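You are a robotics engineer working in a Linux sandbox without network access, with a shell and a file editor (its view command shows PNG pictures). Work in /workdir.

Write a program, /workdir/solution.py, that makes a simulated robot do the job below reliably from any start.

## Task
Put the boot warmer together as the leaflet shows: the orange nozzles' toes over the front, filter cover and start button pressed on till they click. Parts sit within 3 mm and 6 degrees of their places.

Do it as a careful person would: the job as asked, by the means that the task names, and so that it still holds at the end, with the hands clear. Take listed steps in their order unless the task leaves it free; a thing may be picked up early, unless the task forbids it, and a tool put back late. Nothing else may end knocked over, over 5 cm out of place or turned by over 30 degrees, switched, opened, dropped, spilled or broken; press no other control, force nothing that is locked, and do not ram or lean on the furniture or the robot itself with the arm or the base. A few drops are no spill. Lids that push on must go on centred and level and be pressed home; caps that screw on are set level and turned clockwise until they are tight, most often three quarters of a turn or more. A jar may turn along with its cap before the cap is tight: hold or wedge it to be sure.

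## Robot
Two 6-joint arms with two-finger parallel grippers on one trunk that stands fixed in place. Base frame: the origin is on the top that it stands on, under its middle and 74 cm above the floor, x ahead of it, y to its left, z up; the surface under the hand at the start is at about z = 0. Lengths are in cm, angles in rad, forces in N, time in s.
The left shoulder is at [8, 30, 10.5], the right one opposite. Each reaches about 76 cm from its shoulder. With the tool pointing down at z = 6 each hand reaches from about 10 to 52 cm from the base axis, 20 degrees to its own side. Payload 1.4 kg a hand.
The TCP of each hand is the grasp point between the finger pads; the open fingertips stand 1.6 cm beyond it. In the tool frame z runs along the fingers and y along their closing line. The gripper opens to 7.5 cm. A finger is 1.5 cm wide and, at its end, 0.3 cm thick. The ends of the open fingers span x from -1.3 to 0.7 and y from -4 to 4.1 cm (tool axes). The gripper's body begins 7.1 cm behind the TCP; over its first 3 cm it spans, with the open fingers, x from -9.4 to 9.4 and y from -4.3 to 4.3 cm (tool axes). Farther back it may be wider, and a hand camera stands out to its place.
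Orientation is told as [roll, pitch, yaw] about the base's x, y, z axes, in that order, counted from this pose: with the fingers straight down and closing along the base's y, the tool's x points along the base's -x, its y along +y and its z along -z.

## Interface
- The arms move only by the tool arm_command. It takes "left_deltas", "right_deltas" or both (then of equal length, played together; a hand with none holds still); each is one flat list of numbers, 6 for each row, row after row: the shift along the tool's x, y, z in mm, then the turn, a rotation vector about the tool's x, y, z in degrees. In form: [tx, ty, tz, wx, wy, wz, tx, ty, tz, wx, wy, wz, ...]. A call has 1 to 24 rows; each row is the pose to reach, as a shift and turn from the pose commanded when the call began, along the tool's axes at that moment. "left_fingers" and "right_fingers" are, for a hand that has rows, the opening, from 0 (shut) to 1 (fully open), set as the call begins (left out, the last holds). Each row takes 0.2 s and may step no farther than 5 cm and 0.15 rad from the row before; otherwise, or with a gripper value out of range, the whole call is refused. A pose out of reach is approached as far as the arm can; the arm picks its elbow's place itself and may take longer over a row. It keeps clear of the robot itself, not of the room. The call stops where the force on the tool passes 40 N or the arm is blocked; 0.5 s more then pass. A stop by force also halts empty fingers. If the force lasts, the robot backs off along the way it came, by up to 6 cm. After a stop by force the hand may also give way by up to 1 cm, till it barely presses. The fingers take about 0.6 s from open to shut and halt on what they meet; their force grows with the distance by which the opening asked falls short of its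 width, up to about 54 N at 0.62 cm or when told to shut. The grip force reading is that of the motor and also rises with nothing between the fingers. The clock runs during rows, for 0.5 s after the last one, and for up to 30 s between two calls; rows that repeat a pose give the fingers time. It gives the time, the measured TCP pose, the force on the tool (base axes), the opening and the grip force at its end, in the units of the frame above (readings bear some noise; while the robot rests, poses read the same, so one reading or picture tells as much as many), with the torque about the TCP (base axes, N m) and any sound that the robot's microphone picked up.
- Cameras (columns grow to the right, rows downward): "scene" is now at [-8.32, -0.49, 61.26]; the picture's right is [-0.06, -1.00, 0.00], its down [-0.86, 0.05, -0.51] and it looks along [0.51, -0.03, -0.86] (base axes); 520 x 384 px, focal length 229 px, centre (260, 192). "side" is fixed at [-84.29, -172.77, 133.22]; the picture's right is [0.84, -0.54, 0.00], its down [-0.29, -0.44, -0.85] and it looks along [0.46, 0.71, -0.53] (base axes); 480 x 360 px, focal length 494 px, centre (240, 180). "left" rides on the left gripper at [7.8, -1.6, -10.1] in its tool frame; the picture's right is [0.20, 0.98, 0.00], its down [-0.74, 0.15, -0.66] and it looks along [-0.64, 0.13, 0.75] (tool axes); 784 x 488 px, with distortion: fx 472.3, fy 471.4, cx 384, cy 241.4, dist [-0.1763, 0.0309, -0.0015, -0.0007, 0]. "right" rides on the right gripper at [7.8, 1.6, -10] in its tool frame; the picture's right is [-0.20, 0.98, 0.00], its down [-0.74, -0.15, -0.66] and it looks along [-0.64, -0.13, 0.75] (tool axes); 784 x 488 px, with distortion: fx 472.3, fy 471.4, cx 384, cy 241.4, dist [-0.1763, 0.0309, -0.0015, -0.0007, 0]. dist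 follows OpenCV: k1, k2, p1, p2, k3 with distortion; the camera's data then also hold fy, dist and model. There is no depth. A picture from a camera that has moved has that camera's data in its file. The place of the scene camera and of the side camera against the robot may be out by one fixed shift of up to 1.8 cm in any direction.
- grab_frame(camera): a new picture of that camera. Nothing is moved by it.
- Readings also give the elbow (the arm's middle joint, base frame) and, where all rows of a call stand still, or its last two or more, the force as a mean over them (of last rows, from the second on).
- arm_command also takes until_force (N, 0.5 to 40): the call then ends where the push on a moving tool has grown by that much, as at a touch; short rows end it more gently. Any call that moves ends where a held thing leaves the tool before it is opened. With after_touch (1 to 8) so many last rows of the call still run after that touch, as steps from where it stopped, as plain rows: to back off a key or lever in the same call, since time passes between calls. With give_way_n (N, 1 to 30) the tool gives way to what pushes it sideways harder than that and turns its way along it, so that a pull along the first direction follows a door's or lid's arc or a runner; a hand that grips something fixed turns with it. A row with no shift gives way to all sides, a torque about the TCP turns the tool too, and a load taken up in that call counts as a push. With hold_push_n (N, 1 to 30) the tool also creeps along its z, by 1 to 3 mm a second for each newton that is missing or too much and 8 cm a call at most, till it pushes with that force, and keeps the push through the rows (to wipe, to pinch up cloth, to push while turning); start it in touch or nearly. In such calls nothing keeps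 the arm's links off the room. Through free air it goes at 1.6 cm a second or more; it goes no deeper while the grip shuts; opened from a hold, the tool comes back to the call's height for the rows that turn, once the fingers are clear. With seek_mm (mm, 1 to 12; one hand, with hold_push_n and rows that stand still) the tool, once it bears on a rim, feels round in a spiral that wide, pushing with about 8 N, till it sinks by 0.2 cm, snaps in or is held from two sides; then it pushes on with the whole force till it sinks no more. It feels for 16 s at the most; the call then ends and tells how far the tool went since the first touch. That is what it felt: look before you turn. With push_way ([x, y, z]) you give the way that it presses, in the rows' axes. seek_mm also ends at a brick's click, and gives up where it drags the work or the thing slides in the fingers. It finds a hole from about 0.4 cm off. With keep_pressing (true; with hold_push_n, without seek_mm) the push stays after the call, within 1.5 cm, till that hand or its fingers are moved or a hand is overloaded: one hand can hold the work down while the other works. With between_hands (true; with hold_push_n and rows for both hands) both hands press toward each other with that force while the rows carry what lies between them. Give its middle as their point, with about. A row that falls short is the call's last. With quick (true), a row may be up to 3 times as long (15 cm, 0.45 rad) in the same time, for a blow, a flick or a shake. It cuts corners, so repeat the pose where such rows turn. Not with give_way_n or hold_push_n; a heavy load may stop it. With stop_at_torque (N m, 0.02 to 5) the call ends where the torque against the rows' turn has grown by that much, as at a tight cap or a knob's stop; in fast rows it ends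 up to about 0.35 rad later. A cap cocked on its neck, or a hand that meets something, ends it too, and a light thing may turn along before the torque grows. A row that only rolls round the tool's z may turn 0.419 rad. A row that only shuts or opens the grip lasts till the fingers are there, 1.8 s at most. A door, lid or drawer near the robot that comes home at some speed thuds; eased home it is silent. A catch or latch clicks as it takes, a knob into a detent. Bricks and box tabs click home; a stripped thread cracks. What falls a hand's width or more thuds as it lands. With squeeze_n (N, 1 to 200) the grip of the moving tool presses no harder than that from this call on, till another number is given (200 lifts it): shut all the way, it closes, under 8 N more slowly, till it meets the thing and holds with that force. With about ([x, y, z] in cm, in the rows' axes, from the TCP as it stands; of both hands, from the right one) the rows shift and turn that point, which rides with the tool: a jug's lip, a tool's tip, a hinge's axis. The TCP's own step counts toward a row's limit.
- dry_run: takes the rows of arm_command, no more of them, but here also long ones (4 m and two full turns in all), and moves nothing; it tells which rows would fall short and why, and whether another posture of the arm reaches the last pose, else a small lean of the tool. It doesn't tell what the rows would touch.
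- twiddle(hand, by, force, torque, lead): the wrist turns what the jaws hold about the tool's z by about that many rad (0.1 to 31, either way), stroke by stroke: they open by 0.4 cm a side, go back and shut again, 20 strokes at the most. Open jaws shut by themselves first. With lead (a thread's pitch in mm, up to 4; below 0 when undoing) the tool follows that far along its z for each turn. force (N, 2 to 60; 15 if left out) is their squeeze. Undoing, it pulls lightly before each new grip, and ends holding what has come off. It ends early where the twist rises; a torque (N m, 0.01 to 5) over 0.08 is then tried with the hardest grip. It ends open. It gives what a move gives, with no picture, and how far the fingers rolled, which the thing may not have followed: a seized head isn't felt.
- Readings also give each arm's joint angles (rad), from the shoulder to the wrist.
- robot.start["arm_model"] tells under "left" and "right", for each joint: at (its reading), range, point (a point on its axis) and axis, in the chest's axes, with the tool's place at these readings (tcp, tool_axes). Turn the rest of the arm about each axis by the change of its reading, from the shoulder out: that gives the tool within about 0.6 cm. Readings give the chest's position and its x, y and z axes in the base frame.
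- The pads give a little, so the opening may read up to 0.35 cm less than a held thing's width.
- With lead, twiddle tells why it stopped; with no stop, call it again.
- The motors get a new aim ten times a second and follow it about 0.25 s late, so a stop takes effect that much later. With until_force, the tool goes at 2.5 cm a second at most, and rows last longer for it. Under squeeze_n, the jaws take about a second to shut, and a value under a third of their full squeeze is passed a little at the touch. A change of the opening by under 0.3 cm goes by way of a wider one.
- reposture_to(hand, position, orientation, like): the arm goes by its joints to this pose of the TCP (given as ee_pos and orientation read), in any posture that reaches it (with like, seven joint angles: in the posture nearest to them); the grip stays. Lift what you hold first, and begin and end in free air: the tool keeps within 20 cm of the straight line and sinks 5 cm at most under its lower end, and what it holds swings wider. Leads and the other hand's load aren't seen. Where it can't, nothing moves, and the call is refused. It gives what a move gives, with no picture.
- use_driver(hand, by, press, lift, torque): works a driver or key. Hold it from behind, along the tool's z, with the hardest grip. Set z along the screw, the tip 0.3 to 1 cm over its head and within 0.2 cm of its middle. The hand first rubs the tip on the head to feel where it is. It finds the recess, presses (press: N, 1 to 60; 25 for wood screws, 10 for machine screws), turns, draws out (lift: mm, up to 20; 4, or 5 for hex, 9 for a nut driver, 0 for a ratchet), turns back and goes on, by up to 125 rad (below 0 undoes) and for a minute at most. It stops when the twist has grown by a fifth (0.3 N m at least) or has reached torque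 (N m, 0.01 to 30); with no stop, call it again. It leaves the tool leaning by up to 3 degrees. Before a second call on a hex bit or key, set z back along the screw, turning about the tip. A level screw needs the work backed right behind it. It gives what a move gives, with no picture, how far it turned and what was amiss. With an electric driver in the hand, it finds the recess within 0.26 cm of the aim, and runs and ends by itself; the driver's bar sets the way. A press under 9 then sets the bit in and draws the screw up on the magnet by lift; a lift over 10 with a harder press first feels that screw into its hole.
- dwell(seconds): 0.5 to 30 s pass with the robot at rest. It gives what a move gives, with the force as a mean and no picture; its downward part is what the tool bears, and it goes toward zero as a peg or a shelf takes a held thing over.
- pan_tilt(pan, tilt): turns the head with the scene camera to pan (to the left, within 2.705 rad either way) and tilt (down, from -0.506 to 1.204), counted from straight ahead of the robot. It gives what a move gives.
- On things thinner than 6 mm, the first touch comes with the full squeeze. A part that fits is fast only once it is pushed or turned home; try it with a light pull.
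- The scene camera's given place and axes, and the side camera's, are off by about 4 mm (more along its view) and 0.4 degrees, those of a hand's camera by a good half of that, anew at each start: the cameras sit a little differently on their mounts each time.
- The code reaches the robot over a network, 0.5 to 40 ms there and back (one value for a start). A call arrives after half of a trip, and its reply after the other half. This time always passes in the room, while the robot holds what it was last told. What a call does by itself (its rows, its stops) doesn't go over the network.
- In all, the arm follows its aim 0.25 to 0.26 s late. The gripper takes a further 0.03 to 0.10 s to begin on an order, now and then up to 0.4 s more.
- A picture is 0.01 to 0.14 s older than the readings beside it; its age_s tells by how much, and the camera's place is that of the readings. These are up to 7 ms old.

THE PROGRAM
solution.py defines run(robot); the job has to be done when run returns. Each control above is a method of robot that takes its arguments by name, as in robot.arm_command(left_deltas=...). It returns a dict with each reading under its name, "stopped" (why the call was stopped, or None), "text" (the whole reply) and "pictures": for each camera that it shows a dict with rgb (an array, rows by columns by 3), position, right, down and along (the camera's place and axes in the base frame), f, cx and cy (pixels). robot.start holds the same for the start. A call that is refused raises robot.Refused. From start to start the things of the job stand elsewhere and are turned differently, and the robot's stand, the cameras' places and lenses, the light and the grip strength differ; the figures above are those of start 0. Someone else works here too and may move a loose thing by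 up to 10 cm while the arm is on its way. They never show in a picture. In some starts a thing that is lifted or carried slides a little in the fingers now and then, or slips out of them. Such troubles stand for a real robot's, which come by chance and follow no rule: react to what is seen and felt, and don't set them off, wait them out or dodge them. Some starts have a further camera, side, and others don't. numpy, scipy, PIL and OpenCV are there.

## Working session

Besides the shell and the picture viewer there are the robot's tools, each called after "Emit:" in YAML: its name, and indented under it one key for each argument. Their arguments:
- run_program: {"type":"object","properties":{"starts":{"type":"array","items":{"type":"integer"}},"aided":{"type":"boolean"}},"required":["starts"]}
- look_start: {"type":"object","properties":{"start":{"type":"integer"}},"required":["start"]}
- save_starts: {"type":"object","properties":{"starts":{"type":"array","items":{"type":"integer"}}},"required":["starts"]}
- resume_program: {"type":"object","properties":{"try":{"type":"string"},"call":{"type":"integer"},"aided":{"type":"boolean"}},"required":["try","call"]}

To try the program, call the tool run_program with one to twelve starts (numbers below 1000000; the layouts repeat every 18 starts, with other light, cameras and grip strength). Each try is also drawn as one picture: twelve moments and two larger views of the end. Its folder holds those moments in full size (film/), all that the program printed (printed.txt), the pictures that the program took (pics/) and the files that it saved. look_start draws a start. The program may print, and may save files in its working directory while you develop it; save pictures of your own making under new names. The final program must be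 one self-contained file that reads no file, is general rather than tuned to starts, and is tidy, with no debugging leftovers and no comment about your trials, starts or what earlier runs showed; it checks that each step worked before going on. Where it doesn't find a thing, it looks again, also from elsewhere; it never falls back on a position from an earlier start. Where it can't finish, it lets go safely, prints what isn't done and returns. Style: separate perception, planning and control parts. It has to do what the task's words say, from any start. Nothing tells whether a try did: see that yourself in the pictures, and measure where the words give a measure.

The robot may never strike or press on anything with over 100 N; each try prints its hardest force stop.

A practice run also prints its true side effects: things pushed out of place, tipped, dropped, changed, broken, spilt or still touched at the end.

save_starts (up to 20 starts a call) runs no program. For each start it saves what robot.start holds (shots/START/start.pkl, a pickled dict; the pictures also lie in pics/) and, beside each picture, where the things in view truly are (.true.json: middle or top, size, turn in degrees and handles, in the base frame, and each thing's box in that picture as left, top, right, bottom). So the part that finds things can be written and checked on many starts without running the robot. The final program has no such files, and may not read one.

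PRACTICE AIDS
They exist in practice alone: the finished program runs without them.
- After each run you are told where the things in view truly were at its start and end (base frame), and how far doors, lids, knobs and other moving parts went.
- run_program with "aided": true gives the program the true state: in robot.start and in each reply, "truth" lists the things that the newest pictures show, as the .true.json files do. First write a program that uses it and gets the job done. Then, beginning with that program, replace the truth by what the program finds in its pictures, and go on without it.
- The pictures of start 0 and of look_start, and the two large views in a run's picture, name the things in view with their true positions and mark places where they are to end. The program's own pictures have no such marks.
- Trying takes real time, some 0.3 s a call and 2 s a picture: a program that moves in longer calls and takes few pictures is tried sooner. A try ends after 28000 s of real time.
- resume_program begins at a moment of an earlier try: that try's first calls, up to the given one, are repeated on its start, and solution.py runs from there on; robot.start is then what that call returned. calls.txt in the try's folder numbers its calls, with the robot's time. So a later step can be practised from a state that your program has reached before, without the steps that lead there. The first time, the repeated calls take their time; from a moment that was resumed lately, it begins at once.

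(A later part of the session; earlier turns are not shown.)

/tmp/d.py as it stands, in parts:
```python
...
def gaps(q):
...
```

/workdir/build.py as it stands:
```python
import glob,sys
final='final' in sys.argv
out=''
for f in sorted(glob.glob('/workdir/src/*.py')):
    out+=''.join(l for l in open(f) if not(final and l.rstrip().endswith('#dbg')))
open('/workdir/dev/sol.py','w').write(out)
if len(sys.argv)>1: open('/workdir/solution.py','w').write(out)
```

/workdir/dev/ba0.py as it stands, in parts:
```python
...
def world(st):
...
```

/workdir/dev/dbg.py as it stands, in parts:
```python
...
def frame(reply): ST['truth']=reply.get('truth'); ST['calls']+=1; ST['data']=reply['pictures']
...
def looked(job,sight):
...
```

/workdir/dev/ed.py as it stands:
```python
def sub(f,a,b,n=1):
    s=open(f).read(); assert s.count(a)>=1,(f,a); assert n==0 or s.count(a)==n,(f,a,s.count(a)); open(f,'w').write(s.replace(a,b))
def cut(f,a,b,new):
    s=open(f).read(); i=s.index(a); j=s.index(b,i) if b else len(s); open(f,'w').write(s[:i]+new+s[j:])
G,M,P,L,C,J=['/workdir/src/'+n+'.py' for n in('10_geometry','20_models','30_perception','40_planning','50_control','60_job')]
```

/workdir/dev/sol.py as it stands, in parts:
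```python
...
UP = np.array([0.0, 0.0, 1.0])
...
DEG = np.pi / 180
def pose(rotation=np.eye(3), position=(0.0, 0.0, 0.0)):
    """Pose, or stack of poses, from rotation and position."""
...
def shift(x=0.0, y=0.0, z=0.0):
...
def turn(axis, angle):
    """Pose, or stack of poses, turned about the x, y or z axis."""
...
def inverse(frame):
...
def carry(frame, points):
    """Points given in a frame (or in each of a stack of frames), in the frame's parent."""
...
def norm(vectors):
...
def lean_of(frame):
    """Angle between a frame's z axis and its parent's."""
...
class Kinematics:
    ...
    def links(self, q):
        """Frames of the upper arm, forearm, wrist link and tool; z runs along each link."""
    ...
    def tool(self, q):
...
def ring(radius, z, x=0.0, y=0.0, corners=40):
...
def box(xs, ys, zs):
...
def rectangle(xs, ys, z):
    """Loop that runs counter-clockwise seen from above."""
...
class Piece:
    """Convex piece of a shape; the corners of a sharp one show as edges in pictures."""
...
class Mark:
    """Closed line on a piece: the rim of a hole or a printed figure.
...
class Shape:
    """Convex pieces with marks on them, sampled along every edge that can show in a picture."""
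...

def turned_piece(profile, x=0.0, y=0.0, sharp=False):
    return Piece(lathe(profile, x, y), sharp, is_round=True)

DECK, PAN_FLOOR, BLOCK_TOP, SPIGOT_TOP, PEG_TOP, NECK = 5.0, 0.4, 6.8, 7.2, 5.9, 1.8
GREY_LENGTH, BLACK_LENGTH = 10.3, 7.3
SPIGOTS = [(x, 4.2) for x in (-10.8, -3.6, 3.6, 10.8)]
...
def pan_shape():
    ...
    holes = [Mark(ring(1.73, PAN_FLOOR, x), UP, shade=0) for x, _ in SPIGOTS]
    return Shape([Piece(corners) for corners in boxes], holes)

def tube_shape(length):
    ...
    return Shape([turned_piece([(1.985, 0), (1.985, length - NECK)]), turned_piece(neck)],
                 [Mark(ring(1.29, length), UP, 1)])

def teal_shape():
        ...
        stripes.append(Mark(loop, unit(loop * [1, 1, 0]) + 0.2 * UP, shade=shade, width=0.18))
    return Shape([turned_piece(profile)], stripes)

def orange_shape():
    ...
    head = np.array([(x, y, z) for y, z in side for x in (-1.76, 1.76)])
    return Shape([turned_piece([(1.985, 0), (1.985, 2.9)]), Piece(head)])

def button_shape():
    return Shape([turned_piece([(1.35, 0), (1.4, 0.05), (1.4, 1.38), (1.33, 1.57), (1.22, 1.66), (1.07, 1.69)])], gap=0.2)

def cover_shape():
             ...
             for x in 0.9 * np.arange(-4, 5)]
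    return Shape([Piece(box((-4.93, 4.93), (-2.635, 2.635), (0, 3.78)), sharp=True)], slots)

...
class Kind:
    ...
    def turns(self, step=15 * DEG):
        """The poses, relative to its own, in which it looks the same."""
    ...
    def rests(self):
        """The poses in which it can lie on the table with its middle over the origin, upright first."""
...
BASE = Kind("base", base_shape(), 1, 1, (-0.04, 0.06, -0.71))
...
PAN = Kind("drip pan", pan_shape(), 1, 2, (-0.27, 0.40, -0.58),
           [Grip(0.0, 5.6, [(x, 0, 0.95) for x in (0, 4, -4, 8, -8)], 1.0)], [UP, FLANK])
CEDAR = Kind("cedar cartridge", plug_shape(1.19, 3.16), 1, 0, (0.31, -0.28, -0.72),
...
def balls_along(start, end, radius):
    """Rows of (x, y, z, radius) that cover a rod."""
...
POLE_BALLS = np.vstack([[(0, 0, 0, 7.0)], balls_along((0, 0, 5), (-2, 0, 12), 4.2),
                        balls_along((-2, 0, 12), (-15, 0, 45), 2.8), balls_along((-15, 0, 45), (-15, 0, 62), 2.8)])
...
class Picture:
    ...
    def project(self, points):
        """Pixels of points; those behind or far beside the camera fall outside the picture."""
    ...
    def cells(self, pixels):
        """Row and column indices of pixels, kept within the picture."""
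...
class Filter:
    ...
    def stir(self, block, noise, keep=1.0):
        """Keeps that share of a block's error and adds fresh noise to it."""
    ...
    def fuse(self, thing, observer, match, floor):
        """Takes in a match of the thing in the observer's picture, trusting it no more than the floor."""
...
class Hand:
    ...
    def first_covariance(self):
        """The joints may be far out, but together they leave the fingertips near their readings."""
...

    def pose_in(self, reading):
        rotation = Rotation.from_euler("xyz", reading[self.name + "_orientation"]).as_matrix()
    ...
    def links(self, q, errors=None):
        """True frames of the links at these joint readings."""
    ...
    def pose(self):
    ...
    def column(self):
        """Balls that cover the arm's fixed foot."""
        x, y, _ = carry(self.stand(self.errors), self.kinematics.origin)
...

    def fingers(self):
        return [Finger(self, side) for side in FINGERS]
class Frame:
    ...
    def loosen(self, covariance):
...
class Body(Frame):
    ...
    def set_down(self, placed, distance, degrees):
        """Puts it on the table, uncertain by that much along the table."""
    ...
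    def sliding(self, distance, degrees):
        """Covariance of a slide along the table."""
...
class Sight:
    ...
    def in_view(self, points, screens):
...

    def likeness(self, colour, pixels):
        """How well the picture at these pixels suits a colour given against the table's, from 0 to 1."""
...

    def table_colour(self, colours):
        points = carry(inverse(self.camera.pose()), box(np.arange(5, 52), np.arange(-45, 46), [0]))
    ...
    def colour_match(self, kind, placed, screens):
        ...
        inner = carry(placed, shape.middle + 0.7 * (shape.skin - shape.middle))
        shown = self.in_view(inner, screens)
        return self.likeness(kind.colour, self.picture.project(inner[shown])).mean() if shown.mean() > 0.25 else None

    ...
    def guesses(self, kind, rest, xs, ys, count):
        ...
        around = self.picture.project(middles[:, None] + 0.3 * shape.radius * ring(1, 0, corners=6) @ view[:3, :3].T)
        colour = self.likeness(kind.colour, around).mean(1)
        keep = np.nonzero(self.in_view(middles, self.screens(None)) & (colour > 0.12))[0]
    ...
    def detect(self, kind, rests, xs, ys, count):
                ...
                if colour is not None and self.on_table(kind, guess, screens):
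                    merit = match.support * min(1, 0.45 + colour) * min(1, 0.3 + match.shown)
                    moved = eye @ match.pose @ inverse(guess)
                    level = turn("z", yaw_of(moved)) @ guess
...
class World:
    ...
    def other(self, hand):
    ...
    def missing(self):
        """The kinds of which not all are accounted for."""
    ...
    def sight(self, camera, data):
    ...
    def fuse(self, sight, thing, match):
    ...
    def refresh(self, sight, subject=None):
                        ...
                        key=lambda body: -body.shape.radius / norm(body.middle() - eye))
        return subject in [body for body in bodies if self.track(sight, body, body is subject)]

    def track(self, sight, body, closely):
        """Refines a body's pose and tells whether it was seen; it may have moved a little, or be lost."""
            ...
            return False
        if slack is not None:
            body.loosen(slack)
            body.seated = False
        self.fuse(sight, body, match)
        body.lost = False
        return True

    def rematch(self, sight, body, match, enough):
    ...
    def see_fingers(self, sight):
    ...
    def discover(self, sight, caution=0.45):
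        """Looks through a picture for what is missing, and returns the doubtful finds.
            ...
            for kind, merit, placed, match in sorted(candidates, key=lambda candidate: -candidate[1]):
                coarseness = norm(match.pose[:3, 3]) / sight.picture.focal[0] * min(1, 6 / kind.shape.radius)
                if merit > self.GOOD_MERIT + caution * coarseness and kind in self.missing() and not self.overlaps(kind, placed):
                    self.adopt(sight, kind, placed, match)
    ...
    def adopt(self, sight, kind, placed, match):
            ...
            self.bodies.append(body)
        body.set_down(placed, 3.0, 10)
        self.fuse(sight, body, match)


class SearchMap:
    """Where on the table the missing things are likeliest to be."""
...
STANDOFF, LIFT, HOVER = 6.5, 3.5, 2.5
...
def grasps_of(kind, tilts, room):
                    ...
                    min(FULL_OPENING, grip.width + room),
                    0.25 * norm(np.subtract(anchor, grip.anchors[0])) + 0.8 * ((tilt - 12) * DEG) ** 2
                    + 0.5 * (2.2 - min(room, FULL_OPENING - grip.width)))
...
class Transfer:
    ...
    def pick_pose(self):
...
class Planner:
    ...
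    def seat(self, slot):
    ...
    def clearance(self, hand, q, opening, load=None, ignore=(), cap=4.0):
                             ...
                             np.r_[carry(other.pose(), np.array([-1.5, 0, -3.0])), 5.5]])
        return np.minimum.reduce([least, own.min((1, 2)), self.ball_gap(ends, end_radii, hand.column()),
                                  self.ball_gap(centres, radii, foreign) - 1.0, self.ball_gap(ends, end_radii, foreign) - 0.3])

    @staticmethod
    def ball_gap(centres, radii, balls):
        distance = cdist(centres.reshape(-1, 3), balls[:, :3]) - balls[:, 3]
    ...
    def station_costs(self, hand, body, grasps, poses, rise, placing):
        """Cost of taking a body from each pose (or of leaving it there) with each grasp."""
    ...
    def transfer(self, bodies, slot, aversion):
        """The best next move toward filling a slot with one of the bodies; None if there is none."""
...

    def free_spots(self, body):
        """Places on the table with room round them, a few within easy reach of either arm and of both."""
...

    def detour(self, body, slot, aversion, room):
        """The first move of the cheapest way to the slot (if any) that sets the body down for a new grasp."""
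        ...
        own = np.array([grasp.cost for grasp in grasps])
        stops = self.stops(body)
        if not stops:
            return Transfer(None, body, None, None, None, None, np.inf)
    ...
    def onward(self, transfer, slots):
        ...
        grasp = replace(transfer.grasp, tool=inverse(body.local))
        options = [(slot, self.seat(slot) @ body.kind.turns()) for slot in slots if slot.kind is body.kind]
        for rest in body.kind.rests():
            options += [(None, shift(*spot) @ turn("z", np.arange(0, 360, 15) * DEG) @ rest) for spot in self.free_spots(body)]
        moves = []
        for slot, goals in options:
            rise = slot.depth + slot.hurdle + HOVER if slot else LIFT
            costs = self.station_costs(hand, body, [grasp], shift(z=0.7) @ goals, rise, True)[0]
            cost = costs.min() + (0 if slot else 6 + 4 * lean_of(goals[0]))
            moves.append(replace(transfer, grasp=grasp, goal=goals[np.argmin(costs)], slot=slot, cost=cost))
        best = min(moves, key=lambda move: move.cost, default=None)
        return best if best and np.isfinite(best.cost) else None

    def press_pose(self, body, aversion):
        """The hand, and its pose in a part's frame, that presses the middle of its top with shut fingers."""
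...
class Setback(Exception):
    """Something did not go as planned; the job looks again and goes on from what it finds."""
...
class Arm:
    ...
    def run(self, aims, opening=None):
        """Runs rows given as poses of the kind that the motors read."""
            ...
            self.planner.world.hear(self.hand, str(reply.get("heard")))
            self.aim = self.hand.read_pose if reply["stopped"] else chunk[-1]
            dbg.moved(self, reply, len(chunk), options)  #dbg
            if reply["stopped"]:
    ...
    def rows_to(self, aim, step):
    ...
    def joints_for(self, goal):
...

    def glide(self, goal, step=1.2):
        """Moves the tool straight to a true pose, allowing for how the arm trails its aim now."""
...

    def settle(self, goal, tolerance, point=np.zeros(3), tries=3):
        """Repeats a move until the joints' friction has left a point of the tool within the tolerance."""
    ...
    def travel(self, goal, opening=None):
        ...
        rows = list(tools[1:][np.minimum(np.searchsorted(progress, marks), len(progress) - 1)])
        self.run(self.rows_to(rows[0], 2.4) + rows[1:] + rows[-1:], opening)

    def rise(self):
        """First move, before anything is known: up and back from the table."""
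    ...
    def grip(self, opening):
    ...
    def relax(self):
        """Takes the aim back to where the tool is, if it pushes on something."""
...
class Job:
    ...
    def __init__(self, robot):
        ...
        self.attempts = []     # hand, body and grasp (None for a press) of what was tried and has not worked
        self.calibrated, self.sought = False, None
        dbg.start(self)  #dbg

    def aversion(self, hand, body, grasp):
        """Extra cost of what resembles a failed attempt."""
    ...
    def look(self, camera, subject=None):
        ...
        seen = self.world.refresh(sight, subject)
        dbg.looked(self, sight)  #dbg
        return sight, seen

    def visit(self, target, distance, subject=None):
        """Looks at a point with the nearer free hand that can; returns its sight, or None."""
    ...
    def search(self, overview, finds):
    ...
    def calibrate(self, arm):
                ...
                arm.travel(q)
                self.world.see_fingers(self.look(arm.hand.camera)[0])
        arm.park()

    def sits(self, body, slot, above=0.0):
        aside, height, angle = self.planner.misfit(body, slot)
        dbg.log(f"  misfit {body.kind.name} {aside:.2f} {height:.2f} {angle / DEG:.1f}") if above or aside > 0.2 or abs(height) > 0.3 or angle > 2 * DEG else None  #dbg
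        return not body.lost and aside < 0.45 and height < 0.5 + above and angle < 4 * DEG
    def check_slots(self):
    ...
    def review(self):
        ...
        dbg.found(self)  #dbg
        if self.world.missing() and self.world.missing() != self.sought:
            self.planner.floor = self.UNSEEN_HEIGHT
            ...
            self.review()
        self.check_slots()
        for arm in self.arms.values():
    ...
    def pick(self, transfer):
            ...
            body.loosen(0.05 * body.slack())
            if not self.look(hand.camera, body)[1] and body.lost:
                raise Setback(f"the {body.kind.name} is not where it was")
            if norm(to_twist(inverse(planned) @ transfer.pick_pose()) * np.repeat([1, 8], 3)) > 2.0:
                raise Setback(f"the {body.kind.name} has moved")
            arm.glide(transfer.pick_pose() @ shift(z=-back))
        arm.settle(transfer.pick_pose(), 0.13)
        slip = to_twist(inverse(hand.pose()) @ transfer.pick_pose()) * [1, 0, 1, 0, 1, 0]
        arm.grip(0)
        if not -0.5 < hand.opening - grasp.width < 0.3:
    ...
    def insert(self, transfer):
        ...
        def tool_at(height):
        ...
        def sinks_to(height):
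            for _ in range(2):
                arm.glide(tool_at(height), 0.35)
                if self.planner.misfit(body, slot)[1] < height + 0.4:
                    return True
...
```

```bash
cd /workdir/dev && python3 - <<'E'
from ed import *
# ---- models
sub(M,'''def turned_piece(profile''','''def mouth(radius, x=0.0, shade=1):
    """Rim of a hole in a thing's underside."""
    return Mark(ring(radius, 0, x)[::-1], -UP, shade=shade)


def turned_piece(profile''')
sub(M,'''    return Shape([Piece(corners) for corners in boxes], holes)''','''    return Shape([Piece(corners) for corners in boxes], holes + [mouth(1.73, x, shade=0) for x, _ in SPIGOTS])''')
sub(M,'''                 [Mark(ring(1.29, length), UP, 1)])''','''                 [Mark(ring(1.29, length), UP, 1), mouth(SOCKET)])''')
sub(M,'''    return Shape([turned_piece(profile)], stripes)''','''    return Shape([turned_piece(profile)], stripes + [mouth(SOCKET)])''')
sub(M,'''Piece(head)])''','''Piece(head)], [mouth(SOCKET)])''')
sub(M,'''    return Shape([turned_piece([(1.35, 0), (1.4, 0.05), (1.4, 1.38), (1.33, 1.57), (1.22, 1.66), (1.07, 1.69)])], gap=0.2)''','''    profile = [(1.35, 0), (1.4, 0.05), (1.4, 1.38), (1.33, 1.57), (1.22, 1.66), (1.07, 1.69)]
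    return Shape([turned_piece(profile)], [mouth(0.5)], gap=0.2)''')
sub(M,'''    return Shape([Piece(box((-4.93, 4.93), (-2.635, 2.635), (0, 3.78)), sharp=True)], slots)''','''    rim = Mark(rectangle((-4.6, 4.6), (-2.3, 2.3), 0)[::-1], -UP, shade=0)
    return Shape([Piece(box((-4.93, 4.93), (-2.635, 2.635), (0, 3.78)), sharp=True)], slots + [rim])''')
sub(M,'''GREY_LENGTH, BLACK_LENGTH = 10.3, 7.3''','''GREY_LENGTH, BLACK_LENGTH, SOCKET = 10.3, 7.3, 1.75''')
sub(M,'''for x in (0, 4, -4, 8, -8)]''','''for x in (0, 1.5, -1.5, 3, -3)]''')
sub(L,'''0.25 * norm(np.subtract(anchor, grip.anchors[0]))''','''norm(np.subtract(anchor, grip.anchors[0]) * (0.6, 0.6, 0.25))''')
# ---- hand
sub(P,'''    def fingers(self):''','''    def foot(self):
        """Balls that cover the room which the robot keeps free round the column and its plate."""
        x, y, _ = self.column()[0, :3]
        return np.vstack([self.column(), balls_along((x, y - 8, 3), (x, y + 8, 3), 4.0)])

    def fingers(self):''')
sub(P,'''        """Balls that cover the arm's fixed foot."""''','''        """Balls that cover the arm's fixed column."""''')
sub(P,'''    def pose_in(self, reading):''','''    def doubt(self):
        """Opens the estimate of its errors to revision."""
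        self.estimator.stir(self.block, 0.15 * self.first_covariance())

    def pose_in(self, reading):''')
sub(L,'''self.ball_gap(ends, end_radii, hand.column()),''','''self.ball_gap(ends, end_radii, self.feet()),''')
sub(L,'''    @staticmethod
    def ball_gap(''','''    def feet(self):
        return np.vstack([POLE_BALLS[:1]] + [hand.foot() for hand in self.world.hands])

    @staticmethod
    def ball_gap(''')
cut(L,'    def free_spots(self, body):','    def detour(','''    def elbow_room(self, body, points, cap):
        """Least distance of each row of points from the other things and from the robot's feet."""
        obstacles = [(other.shape, other.pose()) for other in self.world.bodies if other is not body]
        return np.minimum(self.gaps(points, 0.0, obstacles, cap), self.ball_gap(points, 0.0, self.feet()) - 3)

    def free_spots(self, body):
        """Places on the table with room round them, a few within easy reach of either arm and of both."""
        spots = box(np.arange(12, 48, 1.5), np.arange(-42, 43, 1.5), [1.0])
        room = self.elbow_room(body, spots[:, None], 10.0)
        room = np.where(room > 4.0, room + self.random.normal(0, 0.3, len(room)), -np.inf)
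        left, right = (np.abs(norm(spots - hand.kinematics.origin) - 32) for hand in self.world.hands)
        chosen = []
        for stretch in (np.maximum(left, right), left, right) * 2:
            best = np.argmax(room - 0.3 * stretch)
            if np.isfinite(room[best]):
                chosen.append(spots[best] * [1, 1, 0])
                room[norm(spots - chosen[-1]) < 9] = -np.inf
        return chosen

    def stops(self, body, rests):
        """Poses in which a body can be set down in these ways."""
        kind, stops = body.kind, []
        for spot, rest in itertools.product(self.free_spots(body), rests):
            yaws = np.arange(0, 360, 360 if kind.symmetry == 0 and abs(rest[2, 2]) > 0.99 else 30) * DEG
            stops.extend(shift(*spot) @ turn("z", yaws) @ rest)
        return [stop for stop in stops if self.elbow_room(body, carry(stop, kind.shape.skin)[None], 3.0)[0] > 1.5]

''')
sub(L,'''        stops = self.stops(body)
''','''        stops = self.stops(body, kind.rests() if lean_of(body.pose()) > 1.0 else kind.rests()[:1])
''')
cut(L,'        options = [(slot, self.seat(slot) @ body.kind.turns())','    def press_pose(','''        options = [(slot, self.seat(slot) @ body.kind.turns()) for slot in slots if slot.kind is body.kind]
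        if stops := self.stops(body, body.kind.rests()):
            options.append((None, (np.array(stops)[:, None] @ body.kind.turns()).reshape(-1, 4, 4)))
        moves = []
        for slot, goals in options:
            rise = slot.depth + slot.hurdle + HOVER if slot else LIFT
            costs = self.station_costs(hand, body, [grasp], shift(z=0.7) @ goals, rise, True)[0]
            costs += 0 if slot else 6 + 4 * lean_of(goals)
            moves.append(replace(transfer, grasp=grasp, goal=goals[np.argmin(costs)], slot=slot, cost=costs.min()))
        best = min(moves, key=lambda move: move.cost, default=None)
        return best if best and np.isfinite(best.cost) else None

''')
# ---- colour
cut(P,'    def likeness(self, colour, pixels):','    def table_colour(','''    def likeness(self, colour, pixels, fallen=False):
        """How well these pixels suit a colour given against the table's, from 0 to 1; what lies catches more light."""
        if self.colours is None:
            logs = np.log(cv2.GaussianBlur(self.picture.rgb, (0, 0), 0.8) + 8)
            colours = np.dstack([logs[..., 0] - logs[..., 1], logs[..., 2] - logs[..., 1], logs.mean(2)])
            self.colours = colours - self.table_colour(colours)
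        scatter = np.array([0.09, 0.09, 0.36 + 0.14 * fallen]) + np.array([0.2, 0.2, 0.25]) * norm(np.array(colour[:2]))
        offsets = self.colours[self.picture.cells(pixels)] - colour - 0.2 * fallen * UP
        return np.exp(-0.5 * norm(offsets / scatter) ** 2)

''')
sub(P,'''        shown = self.in_view(inner, screens)
        return self.likeness(kind.colour, self.picture.project(inner[shown])).mean() if shown.mean() > 0.25 else None''','''        shown, fallen = self.in_view(inner, screens), lean_of(self.camera.pose() @ placed) > 0.5
        return self.likeness(kind.colour, self.picture.project(inner[shown]), fallen).mean() if shown.mean() > 0.25 else None

    def coarseness(self, placed):
        """Size of a pixel at a pose in the camera's frame."""
        return norm(placed[:3, 3]) / self.picture.focal[0]''')
sub(P,'''colour = self.likeness(kind.colour, around).mean(1)''','''colour = self.likeness(kind.colour, around, lean_of(rest) > 0.5).mean(1)''')
sub(P,'''                    merit = match.support * min(1, 0.45 + colour) * min(1, 0.3 + match.shown)
''','''                    by_shape = np.clip(1 - 2.2 * self.coarseness(match.pose), 0.45, 0.8)
                    merit = match.support * min(1, by_shape + colour) * min(1, 0.3 + match.shown)
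''')
sub(P,'''                coarseness = norm(match.pose[:3, 3]) / sight.picture.focal[0] * min(1, 6 / kind.shape.radius)
''','''                coarseness = sight.coarseness(match.pose) * min(1, 6 / kind.shape.radius)
''')
sub(P,'''        body.set_down(placed, 3.0, 10)
        self.fuse(sight, body, match)
''','''        body.set_down(placed, 3.0, 10)
        self.fuse(sight, body, match)
        doubt = sight.coarseness(match.pose) + 2 * (1 - match.support * match.shown)
        body.loosen(body.sliding(doubt, 20 * doubt / kind.shape.radius))
''')
# ---- refresh
sub(P,'''        return subject in [body for body in bodies if self.track(sight, body, body is subject)]
''','''        if sight.camera is not self.scene_camera and not self.bears_out(sight, bodies):
            dbg.log("DOUBT", sight.camera.name)  #dbg
            sight.camera.parent.doubt()
        return subject in [body for body in bodies if self.track(sight, body, body is subject)]

    def bears_out(self, sight, bodies):
        """Whether a picture agrees with the things on the table; if not, its camera is not where it seems."""
        votes = []
        for body in bodies:
            match = self.match(sight, body) if body.parent is None and not body.lost else None
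            if match and match.shown > 0.4:
                votes.append(match.support > 0.65)
            if votes.count(True) == 2 or votes.count(False) == 2:
                break
        return votes.count(False) < 2
''')
sub(P,'''        if slack is not None:
            body.loosen(slack)
            body.seated = False
        self.fuse(sight, body, match)
''','''        if slack is not None:
            body.loosen(slack)
            body.seated = False
        at_rest = body.parent is None and slack is None and not body.lost and body.kind is not BASE
        if not (at_rest and sight.camera is self.scene_camera):  # the same view would only repeat its errors
            self.fuse(sight, body, match)
''')
# ---- control
sub(C,'''            self.aim = self.hand.read_pose if reply["stopped"] else chunk[-1]
''','''            self.aim = self.hand.read_pose if reply["stopped"] or "out of reach" in reply["text"] else chunk[-1]
''')
cut(C,'    def glide(self, goal, step=1.2):','    def settle(','''    def expect(self, goal, tolerance):
        """Makes sure that the tool has got near a true pose."""
        if norm(goal[:3, 3] - self.hand.pose()[:3, 3]) > tolerance:
            self.relax()
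            raise Setback(f"the {self.name} arm was held up")

    def glide(self, goal, step=1.2, tolerance=1.5):
        """Moves the tool straight to a true pose, allowing for how the arm trails its aim now."""
        rows = self.rows_to(self.hand.kinematics.tool(self.joints_for(goal)) @ inverse(self.hand.read_pose) @ self.aim, step)
        self.run(rows + rows[-1:])
        self.expect(goal, tolerance)

''')
sub(C,'''rows[1:] + rows[-1:], opening)
''','''rows[1:] + rows[-1:], opening)
        self.expect(self.hand.links(goal)[3], 2.5)
''')
# ---- job
sub(J,'''        self.calibrated, self.sought = False, None
''','''        self.uncalibrated, self.sought = list(self.world.hands), None
''')
sub(J,'''        dbg.looked(self, sight)  #dbg
''','''        dbg.looked(self, sight)  #dbg
        if subject and subject.lost:
            self.world.discover(sight)
''')
sub(J,'''                self.world.see_fingers(self.look(arm.hand.camera)[0])
''','''                sight, _ = self.look(arm.hand.camera)
                self.world.see_fingers(sight)
                self.world.discover(sight)
''')
sub(J,'''if above or aside > 0.2 or abs(height) > 0.3 or angle > 2 * DEG else None''','''if aside < 3 and (above or aside > 0.2 or abs(height) > 0.3 or angle > 2 * DEG) else None''')
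cut(J,'        if self.world.missing() and self.world.missing() != self.sought:','        self.check_slots()','''        try:
            self.planner.floor = self.UNSEEN_HEIGHT if self.world.missing() else 0.0
            while self.uncalibrated and BASE not in self.world.missing() and not self.transfer:
                self.calibrate(self.arms[self.uncalibrated.pop()])
            if self.world.missing() and self.world.missing() != self.sought:
                self.search(sight, finds)
                self.world.discover(sight, caution=0.0)
        finally:
            self.planner.floor = 0.0
        self.sought = self.world.missing()
        if BASE in self.sought or self.uncalibrated and not self.transfer:
            self.sought = None
            raise Setback("the base was not to be seen")
''')
sub(J,'''            if not self.look(hand.camera, body)[1] and body.lost:
                raise Setback(f"the {body.kind.name} is not where it was")
            if norm(to_twist''','''            if not self.look(hand.camera, body)[1] and body.lost:
                if self.aversion(hand, body, grasp) > 2:
                    hand.doubt()
                    self.uncalibrated.append(hand)
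                raise Setback(f"the {body.kind.name} is not where it was")
            if norm(to_twist''')
sub(J,'''        arm.settle(transfer.pick_pose(), 0.13)
''','''        arm.settle(transfer.pick_pose(), 0.13)
        arm.expect(transfer.pick_pose(), 0.7)
''')
sub(J,'''                arm.glide(tool_at(height), 0.35)
''','''                arm.glide(tool_at(height), 0.35, tolerance=3.0)
''')
E
cd .. && python3 build.py && cd dev && python3 t_det.py 5 9 13 14 11 1 0 2 3; cat t_plan.py
```

```text
5 4.9s 12 ['L[ 56. -14.]'] missing ['orange', 'cedar', 'filter', 'grey', 'black']
9 4.7s 9 ['L[ 50. -15.]'] missing ['orange', 'cedar', 'filter', 'air', 'grey', 'black']
13 4.0s 11 ['L[51. -6.]'] missing ['start', 'cedar', 'filter', 'grey', 'black']
14 4.1s 13 ['L[49. -7.]'] missing ['cedar', 'filter', 'grey']
11 3.3s 12 ['L[56. -6.]'] missing ['cedar', 'grey', 'black']
1 3.5s 10 ['L[55. 10.]'] missing ['orange', 'teal', 'start', 'grey', 'black']
0 3.8s 12 ['L[ 55. -12.]'] missing ['orange', 'filter', 'grey', 'black']
2 4.3s 12 ['L[55.  7.]'] missing ['cedar', 'filter', 'grey', 'black']
3 4.4s 12 ['L[55.  3.]'] missing ['orange', 'start', 'grey', 'black']
from t_det import *
LEAF={0:(55,-12),1:(55,10),2:(55,7),3:(55,3),4:(55,3),5:(56,-14),6:(54,-20),7:(56,7),8:(54,-4),9:(50,-15),10:(54,20),11:(56,-6),12:(55,16),13:(51,-6),14:(49,-7),15:(55,-11),16:(56,-25),17:(55,-9)}
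def park(h): return np.array([-0.45*h.kinematics.sense*(-1 if h.name=='left' else 1)*1,-0.6,1.8,0.5,np.pi/2,0])
def setup(s):
    d=pickle.load(open(f'../shots/{s}/start.pkl','rb')); W=World(d)
    for k,P in truth_poses(things(s))+[(LEAFLET,shift(*LEAF[s]))]:
        b=Body(k,W.estimator); W.bodies.append(b); b.set_down(P,.1,1)
    for h in W.hands: h.q=np.array([-0.45,-0.6,1.8,0.5,np.pi/2,0])
    return W
if __name__=='__main__':
  for s in map(int,sys.argv[1:]):
    W=setup(s); PL=Planner(W); out=[]; t0=time.time(); tp=0
    if len(W.bodies)<17: print('only',len(W.bodies))
    for step in leaflet_steps():
        slots=list(step)
        while slots:
            bodies=[b for b in W.bodies if b.parent is None and any(b.kind is sl.kind for sl in slots)]
            if not all(any(b.kind is sl.kind for b in bodies) for sl in slots): out.append('NOPART'); break
            slot=PL.hardest_slot(slots,bodies)
            T=PL.transfer([b for b in bodies if b.kind is slot.kind],slot,lambda *a:0)
            if T is None: out.append(f'FAIL-{slot.kind.name}'); slots.remove(slot); continue
            h=T.hand; t=time.time(); q0=h.q; h.opening=T.grasp.wide; flag=''
            p=PL.path(h,h.joints(T.pick_pose()@shift(z=-STANDOFF))); flag+='' if p else '!A'
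            h.q=h.joints(shift(z=LIFT)@T.pick_pose()); h.held=T.body; h.opening=T.grasp.width; T.body.attach(h,inverse(T.grasp.tool),np.eye(6))
            p=PL.path(h,h.joints(shift(z=(slot.depth+HOVER) if T.slot else LIFT)@T.goal@T.grasp.tool)); flag+='' if p else '!B'
            h.held=None; h.opening=T.grasp.loose; base=W.all_of(BASE)[0]
            if T.slot: T.body.attach(base,inverse(base.pose())@T.goal@shift(z=-slot.drop),np.eye(6)); slot.part=T.body; slots.remove(slot)
            else: T.body.set_down(T.goal,.1,1)
            h.q=h.joints(T.goal@T.grasp.tool@shift(z=-STANDOFF)); p=PL.path(h,q0); flag+='' if p else '!C'; h.q=q0; tp+=time.time()-t
            out.append(f"{slot.kind.name[:3]}{'' if T.slot else '>T'}:{h.name[0]}{np.degrees(np.arccos(-T.grasp.tool[2,2])):.0f}/{T.cost:.1f}{flag}")
    print(s,f'{time.time()-t0:.0f}s({tp:.0f})',' '.join(out),flush=True)
```

```bash
cd /workdir && ls && wc -l src/* && ls dev runs
```

```text
build.py
dev
pics
runs
shots
solution.py
src
start0
truth.py
v
   160 src/10_geometry.py
   373 src/20_models.py
   773 src/30_perception.py
   419 src/40_planning.py
   130 src/50_control.py
   381 src/60_job.py
  2236 total
dev:
__pycache__
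ba0.py
ba1.pkl
ba1.py
ba2.py
ba2_1.0.pkl
ba2_1.6.pkl
ba2_2.2.pkl
cal0.py
cal1.py
cams0.pkl
cand.pkl
col.py
dbg.py
ed.py
ex.py
fba.py
fing.py
fitdim.py
kin.py
leaf.py
lg.py
mont.py
o1.6.txt
o1.txt
o2.2.txt
p0.txt
p1.txt
rd.py
rect.py
scenecams.pkl
sm.py
sol.py
t_b.py
t_btn.py
t_cand.py
t_det.py
t_lag.py
t_p2.py
t_p3.py
t_plan.py
t_rob.py
vis.py
ws.py

runs:
002_start7
003_start7
004_start7
005_start7
006_start7
007_start7
008_start12
009_start12
010_start12
011_start12
012_start19
012_start30
013_start100
013_start101
013_start103
013_start104
014_start7
```

```bash
cd /workdir && cat dev/t_plan.py && cat build.py && cat dev/dbg.py
```

```text
from t_det import *
LEAF={0:(55,-12),1:(55,10),2:(55,7),3:(55,3),4:(55,3),5:(56,-14),6:(54,-20),7:(56,7),8:(54,-4),9:(50,-15),10:(54,20),11:(56,-6),12:(55,16),13:(51,-6),14:(49,-7),15:(55,-11),16:(56,-25),17:(55,-9)}
def park(h): return np.array([-0.45*h.kinematics.sense*(-1 if h.name=='left' else 1)*1,-0.6,1.8,0.5,np.pi/2,0])
def setup(s):
    d=pickle.load(open(f'../shots/{s}/start.pkl','rb')); W=World(d)
    for k,P in truth_poses(things(s))+[(LEAFLET,shift(*LEAF[s]))]:
        b=Body(k,W.estimator); W.bodies.append(b); b.set_down(P,.1,1)
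    for h in W.hands: h.q=np.array([-0.45,-0.6,1.8,0.5,np.pi/2,0])
    return W
if __name__=='__main__':
  for s in map(int,sys.argv[1:]):
    W=setup(s); PL=Planner(W); out=[]; t0=time.time(); tp=0
    if len(W.bodies)<17: print('only',len(W.bodies))
    for step in leaflet_steps():
        slots=list(step)
        while slots:
            bodies=[b for b in W.bodies if b.parent is None and any(b.kind is sl.kind for sl in slots)]
            if not all(any(b.kind is sl.kind for b in bodies) for sl in slots): out.append('NOPART'); break
            slot=PL.hardest_slot(slots,bodies)
            T=PL.transfer([b for b in bodies if b.kind is slot.kind],slot,lambda *a:0)
            if T is None: out.append(f'FAIL-{slot.kind.name}'); slots.remove(slot); continue
            h=T.hand; t=time.time(); q0=h.q; h.opening=T.grasp.wide; flag=''
            p=PL.path(h,h.joints(T.pick_pose()@shift(z=-STANDOFF))); flag+='' if p else '!A'
            h.q=h.joints(shift(z=LIFT)@T.pick_pose()); h.held=T.body; h.opening=T.grasp.width; T.body.attach(h,inverse(T.grasp.tool),np.eye(6))
            p=PL.path(h,h.joints(shift(z=(slot.depth+HOVER) if T.slot else LIFT)@T.goal@T.grasp.tool)); flag+='' if p else '!B'
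            h.held=None; h.opening=T.grasp.loose; base=W.all_of(BASE)[0]
            if T.slot: T.body.attach(base,inverse(base.pose())@T.goal@shift(z=-slot.drop),np.eye(6)); slot.part=T.body; slots.remove(slot)
            else: T.body.set_down(T.goal,.1,1)
            h.q=h.joints(T.goal@T.grasp.tool@shift(z=-STANDOFF)); p=PL.path(h,q0); flag+='' if p else '!C'; h.q=q0; tp+=time.time()-t
            out.append(f"{slot.kind.name[:3]}{'' if T.slot else '>T'}:{h.name[0]}{np.degrees(np.arccos(-T.grasp.tool[2,2])):.0f}/{T.cost:.1f}{flag}")
    print(s,f'{time.time()-t0:.0f}s({tp:.0f})',' '.join(out),flush=True)
import glob,sys
final='final' in sys.argv
out=''
for f in sorted(glob.glob('/workdir/src/*.py')):
    out+=''.join(l for l in open(f) if not(final and l.rstrip().endswith('#dbg')))
open('/workdir/dev/sol.py','w').write(out)
if len(sys.argv)>1: open('/workdir/solution.py','w').write(out)
import numpy as np, cv2, pickle, time, os
from scipy.spatial.transform import Rotation as Rot
LOG=[None]; CAND=[]; TRACK=[]; ST=dict(n=0,calls=0,truth=None,t0=time.time(),job=None,data=None)
np.set_printoptions(suppress=True,linewidth=200)
SAVE=os.environ.get('NOSAVE') is None
def log(*a):
    if LOG[0] is None: LOG[0]=open('log.txt','w')
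    print(*a,file=LOG[0],flush=True)
def start(job): ST['job']=job
def candidate(kind,level,match,colour,merit): CAND.append((kind.name,level,match.support,match.shown,colour,merit))
def name(b): return b.kind.name.split()[0 if b.kind.name.split()[0] not in('filter','start','drip') else 1][:5] if hasattr(b,'kind') else 'fing'
def tracked(sight,body,match,moved=None):
    if match: TRACK.append(f'{name(body)}:{match.support:.2f}/{match.shown:.1f}'+('*' if moved is not None else '')+('?' if getattr(body,'lost',0) else ''))
SEEN={}
def found(job):
    W=job.world; new=[b for b in W.bodies if not b.lost and SEEN.get(id(b),True)]
    for b in W.bodies: SEEN[id(b)]=b.lost
    if new or W.missing(): log('FOUND',*[f"{name(b)}{np.round(b.middle(),1)}t{np.degrees(np.arccos(np.clip(b.pose()[2,2],-1,1))):.0f}" for b in new],'MISSING',[k.name for k in W.missing()])
def frame(reply): ST['truth']=reply.get('truth'); ST['calls']+=1; ST['data']=reply['pictures']
def tw(T): return np.r_[T[:3,3],np.degrees(Rot.from_matrix(T[:3,:3]).as_rotvec())]
def moved(arm,r,n,opt):
    ST['calls']+=1; h=arm.name; H=arm.hand
    ex={k:v for k,v in r.items() if not k.startswith(('left','right','chest','head')) and k not in('text','pictures','truth','time','stopped')}
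    d=H.read_pose[:3,3]-arm.aim[:3,3]; a=np.degrees(Rot.from_matrix(H.read_pose[:3,:3]@arm.aim[:3,:3].T).as_rotvec())
    log(f"#{ST['calls']} {r['time']:.0f} {h[0]} n{n}",np.round(H.pose()[:3,3],2),'lag',np.round(d,2),np.round(a,1),'F',np.round(r[h+'_wrist_force']).astype(int),f"o{r[h+'_opening']} g{r[h+'_grip_force']:.0f}",{k.split('_')[-1]:(round(v,2) if isinstance(v,float) else v) for k,v in opt.items()} or '',r['stopped'] or '',ex or '')
    if r.get('truth'): ST['mtruth']=r['truth']
    with open('moves.pkl','ab') as f: pickle.dump(dict(h=h,aim=arm.aim,read=H.read_pose,r={k:v for k,v in r.items() if k!='pictures'},n=n,opt=opt,call=ST['calls']),f)
def transfer(T):
    if T is None: log('TRANSFER none'); return
    log(f"TRANSFER {T.body.kind.name} {T.hand.name} at {np.round(T.body.pose()[:3,3],1)} -> {'slot' if T.slot else 'table'} {np.round(T.goal[:3,3],1)} lean {np.degrees(np.arccos(np.clip(T.goal[2,2],-1,1))):.0f} tilt {np.degrees(np.arctan2(np.hypot(*T.grasp.tool[:2,2]),-T.grasp.tool[2,2])):.0f} wide {T.grasp.wide:.1f} cost {T.cost:.1f} real {time.time()-ST['t0']:.0f}s")
NAME={'boot warmer base':'base','drip pan':'drip pan','long grey tube':'grey tube','short black tube':'black tube','orange boot nozzle':'orange nozzle','teal glove nozzle':'teal nozzle','air filter':'air filter','cedar cartridge':'cedar cartridge','filter cover':'filter cover','start button':'start button'}
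def looked(job,sight):
    W=job.world; out=[]
    T=ST['truth']
    if isinstance(T,dict): T=T.get('things')
    for t in T or []:
        c=[b for b in W.bodies if b.kind.name==NAME.get(t['name'])]
        if c:
            b=min(c,key=lambda b:np.linalg.norm(b.middle()-t['centre'])); d=b.middle()-t['centre']
            if b.parent in W.hands or b.kind.name=='base' or np.linalg.norm(d)>1.5: out.append(f"{name(b)}{np.round(d,2)}t{t.get('tilt')}/{np.degrees(np.arccos(min(1,b.pose()[2,2]))):.1f}")
    for b in W.bodies:
        if b.lost: SEEN[id(b)]=True; out.append('LOST:'+name(b))
    log(f"#{ST['calls']} LOOK {ST['n']} {sight.camera.name}",' '.join(TRACK),'| err' if out else '',*out); TRACK.clear()
    if SAVE:
        os.makedirs('ov',exist_ok=True); cv2.imwrite(f"ov/{ST['n']:03d}.jpg",overlay(sight,scale=2 if sight.camera.name=='scene' else 1.5),[1,85])
        with open('looks.pkl','ab') as f: pickle.dump(dict(n=ST['n'],call=ST['calls'],cam=sight.camera.name,eye=sight.camera.pose(),truth=T,bodies=[(b.kind.name,b.pose(),b.lost) for b in W.bodies],hands=[(h.q.copy(),h.errors.copy(),h.opening,h.pose(),h.camera.local) for h in W.hands]),f)
    ST['n']+=1
def overlay(sight,things=None,scale=2,gamma=0.7):
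    pic=sight.picture; inv=np.linalg.inv
    im=cv2.resize(((pic.rgb[...,::-1]/255.)**gamma*255).astype('uint8'),None,fx=scale,fy=scale,interpolation=cv2.INTER_CUBIC)
    eye=sight.camera.pose()
    if things is None: things=[b for b in sight.world.bodies if not b.lost]+(sight.camera.parent.fingers() if sight.camera.name!='scene' else [])
    for b in things:
        P=inv(eye)@b.pose(); sm,_=sight.outline(b.shape,P,sight.screens(b))
        if len(sm)<2: continue
        u,n,L=sight.trace(b.shape,P,sm); o,c=pic.nearest_edges(u,n,b.shape.shade[sm],1.2)
        for p,a,g in zip(u,o,c): cv2.circle(im,tuple(np.round((p*scale+(scale-1)/2)*4).astype(int)),4,(0,255,0) if g>0.014 and abs(a)<1.1 else (0,0,255),-1,cv2.LINE_AA,2)
    return im[::-1,::-1].copy() if pic.lens.any() else im

# ---- checkpoints and experiments
import io
G={}
def _names():
    d={k:v for k,v in G.items() if isinstance(v,type) or callable(v) and getattr(v,'__module__','')==G['__name__']}
    for k in G['KINDS']: d['kind:'+k.name]=k; d['shape:'+k.name]=k.shape
    return d
def checkpoint(job):
    ids={id(v):k for k,v in _names().items()}; ids[id(job.robot)]='robot'
    class P(pickle.Pickler):
        def persistent_id(self,o): return ids.get(id(o))
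    os.makedirs('ck',exist_ok=True)
    with open(f"ck/{ST['calls']}.pkl",'wb') as f: P(f).dump(job)
    log('CHECKPOINT',ST['calls'])
def restore(path,robot):
    d=_names(); d['robot']=robot
    class U(pickle.Unpickler):
        def persistent_load(self,k): return d[k]
    ST['calls']=int(os.path.basename(path)[:-4]); job=U(open(path,'rb')).load(); ST['job']=job
    return job
def experiment(robot,g):
    G.update(g)
    if not os.path.exists('/workdir/dev/exp.py'): return False
    e=dict(g); exec(compile(open('/workdir/dev/exp.py').read(),'exp.py','exec'),e); e['experiment'](robot); return True
```

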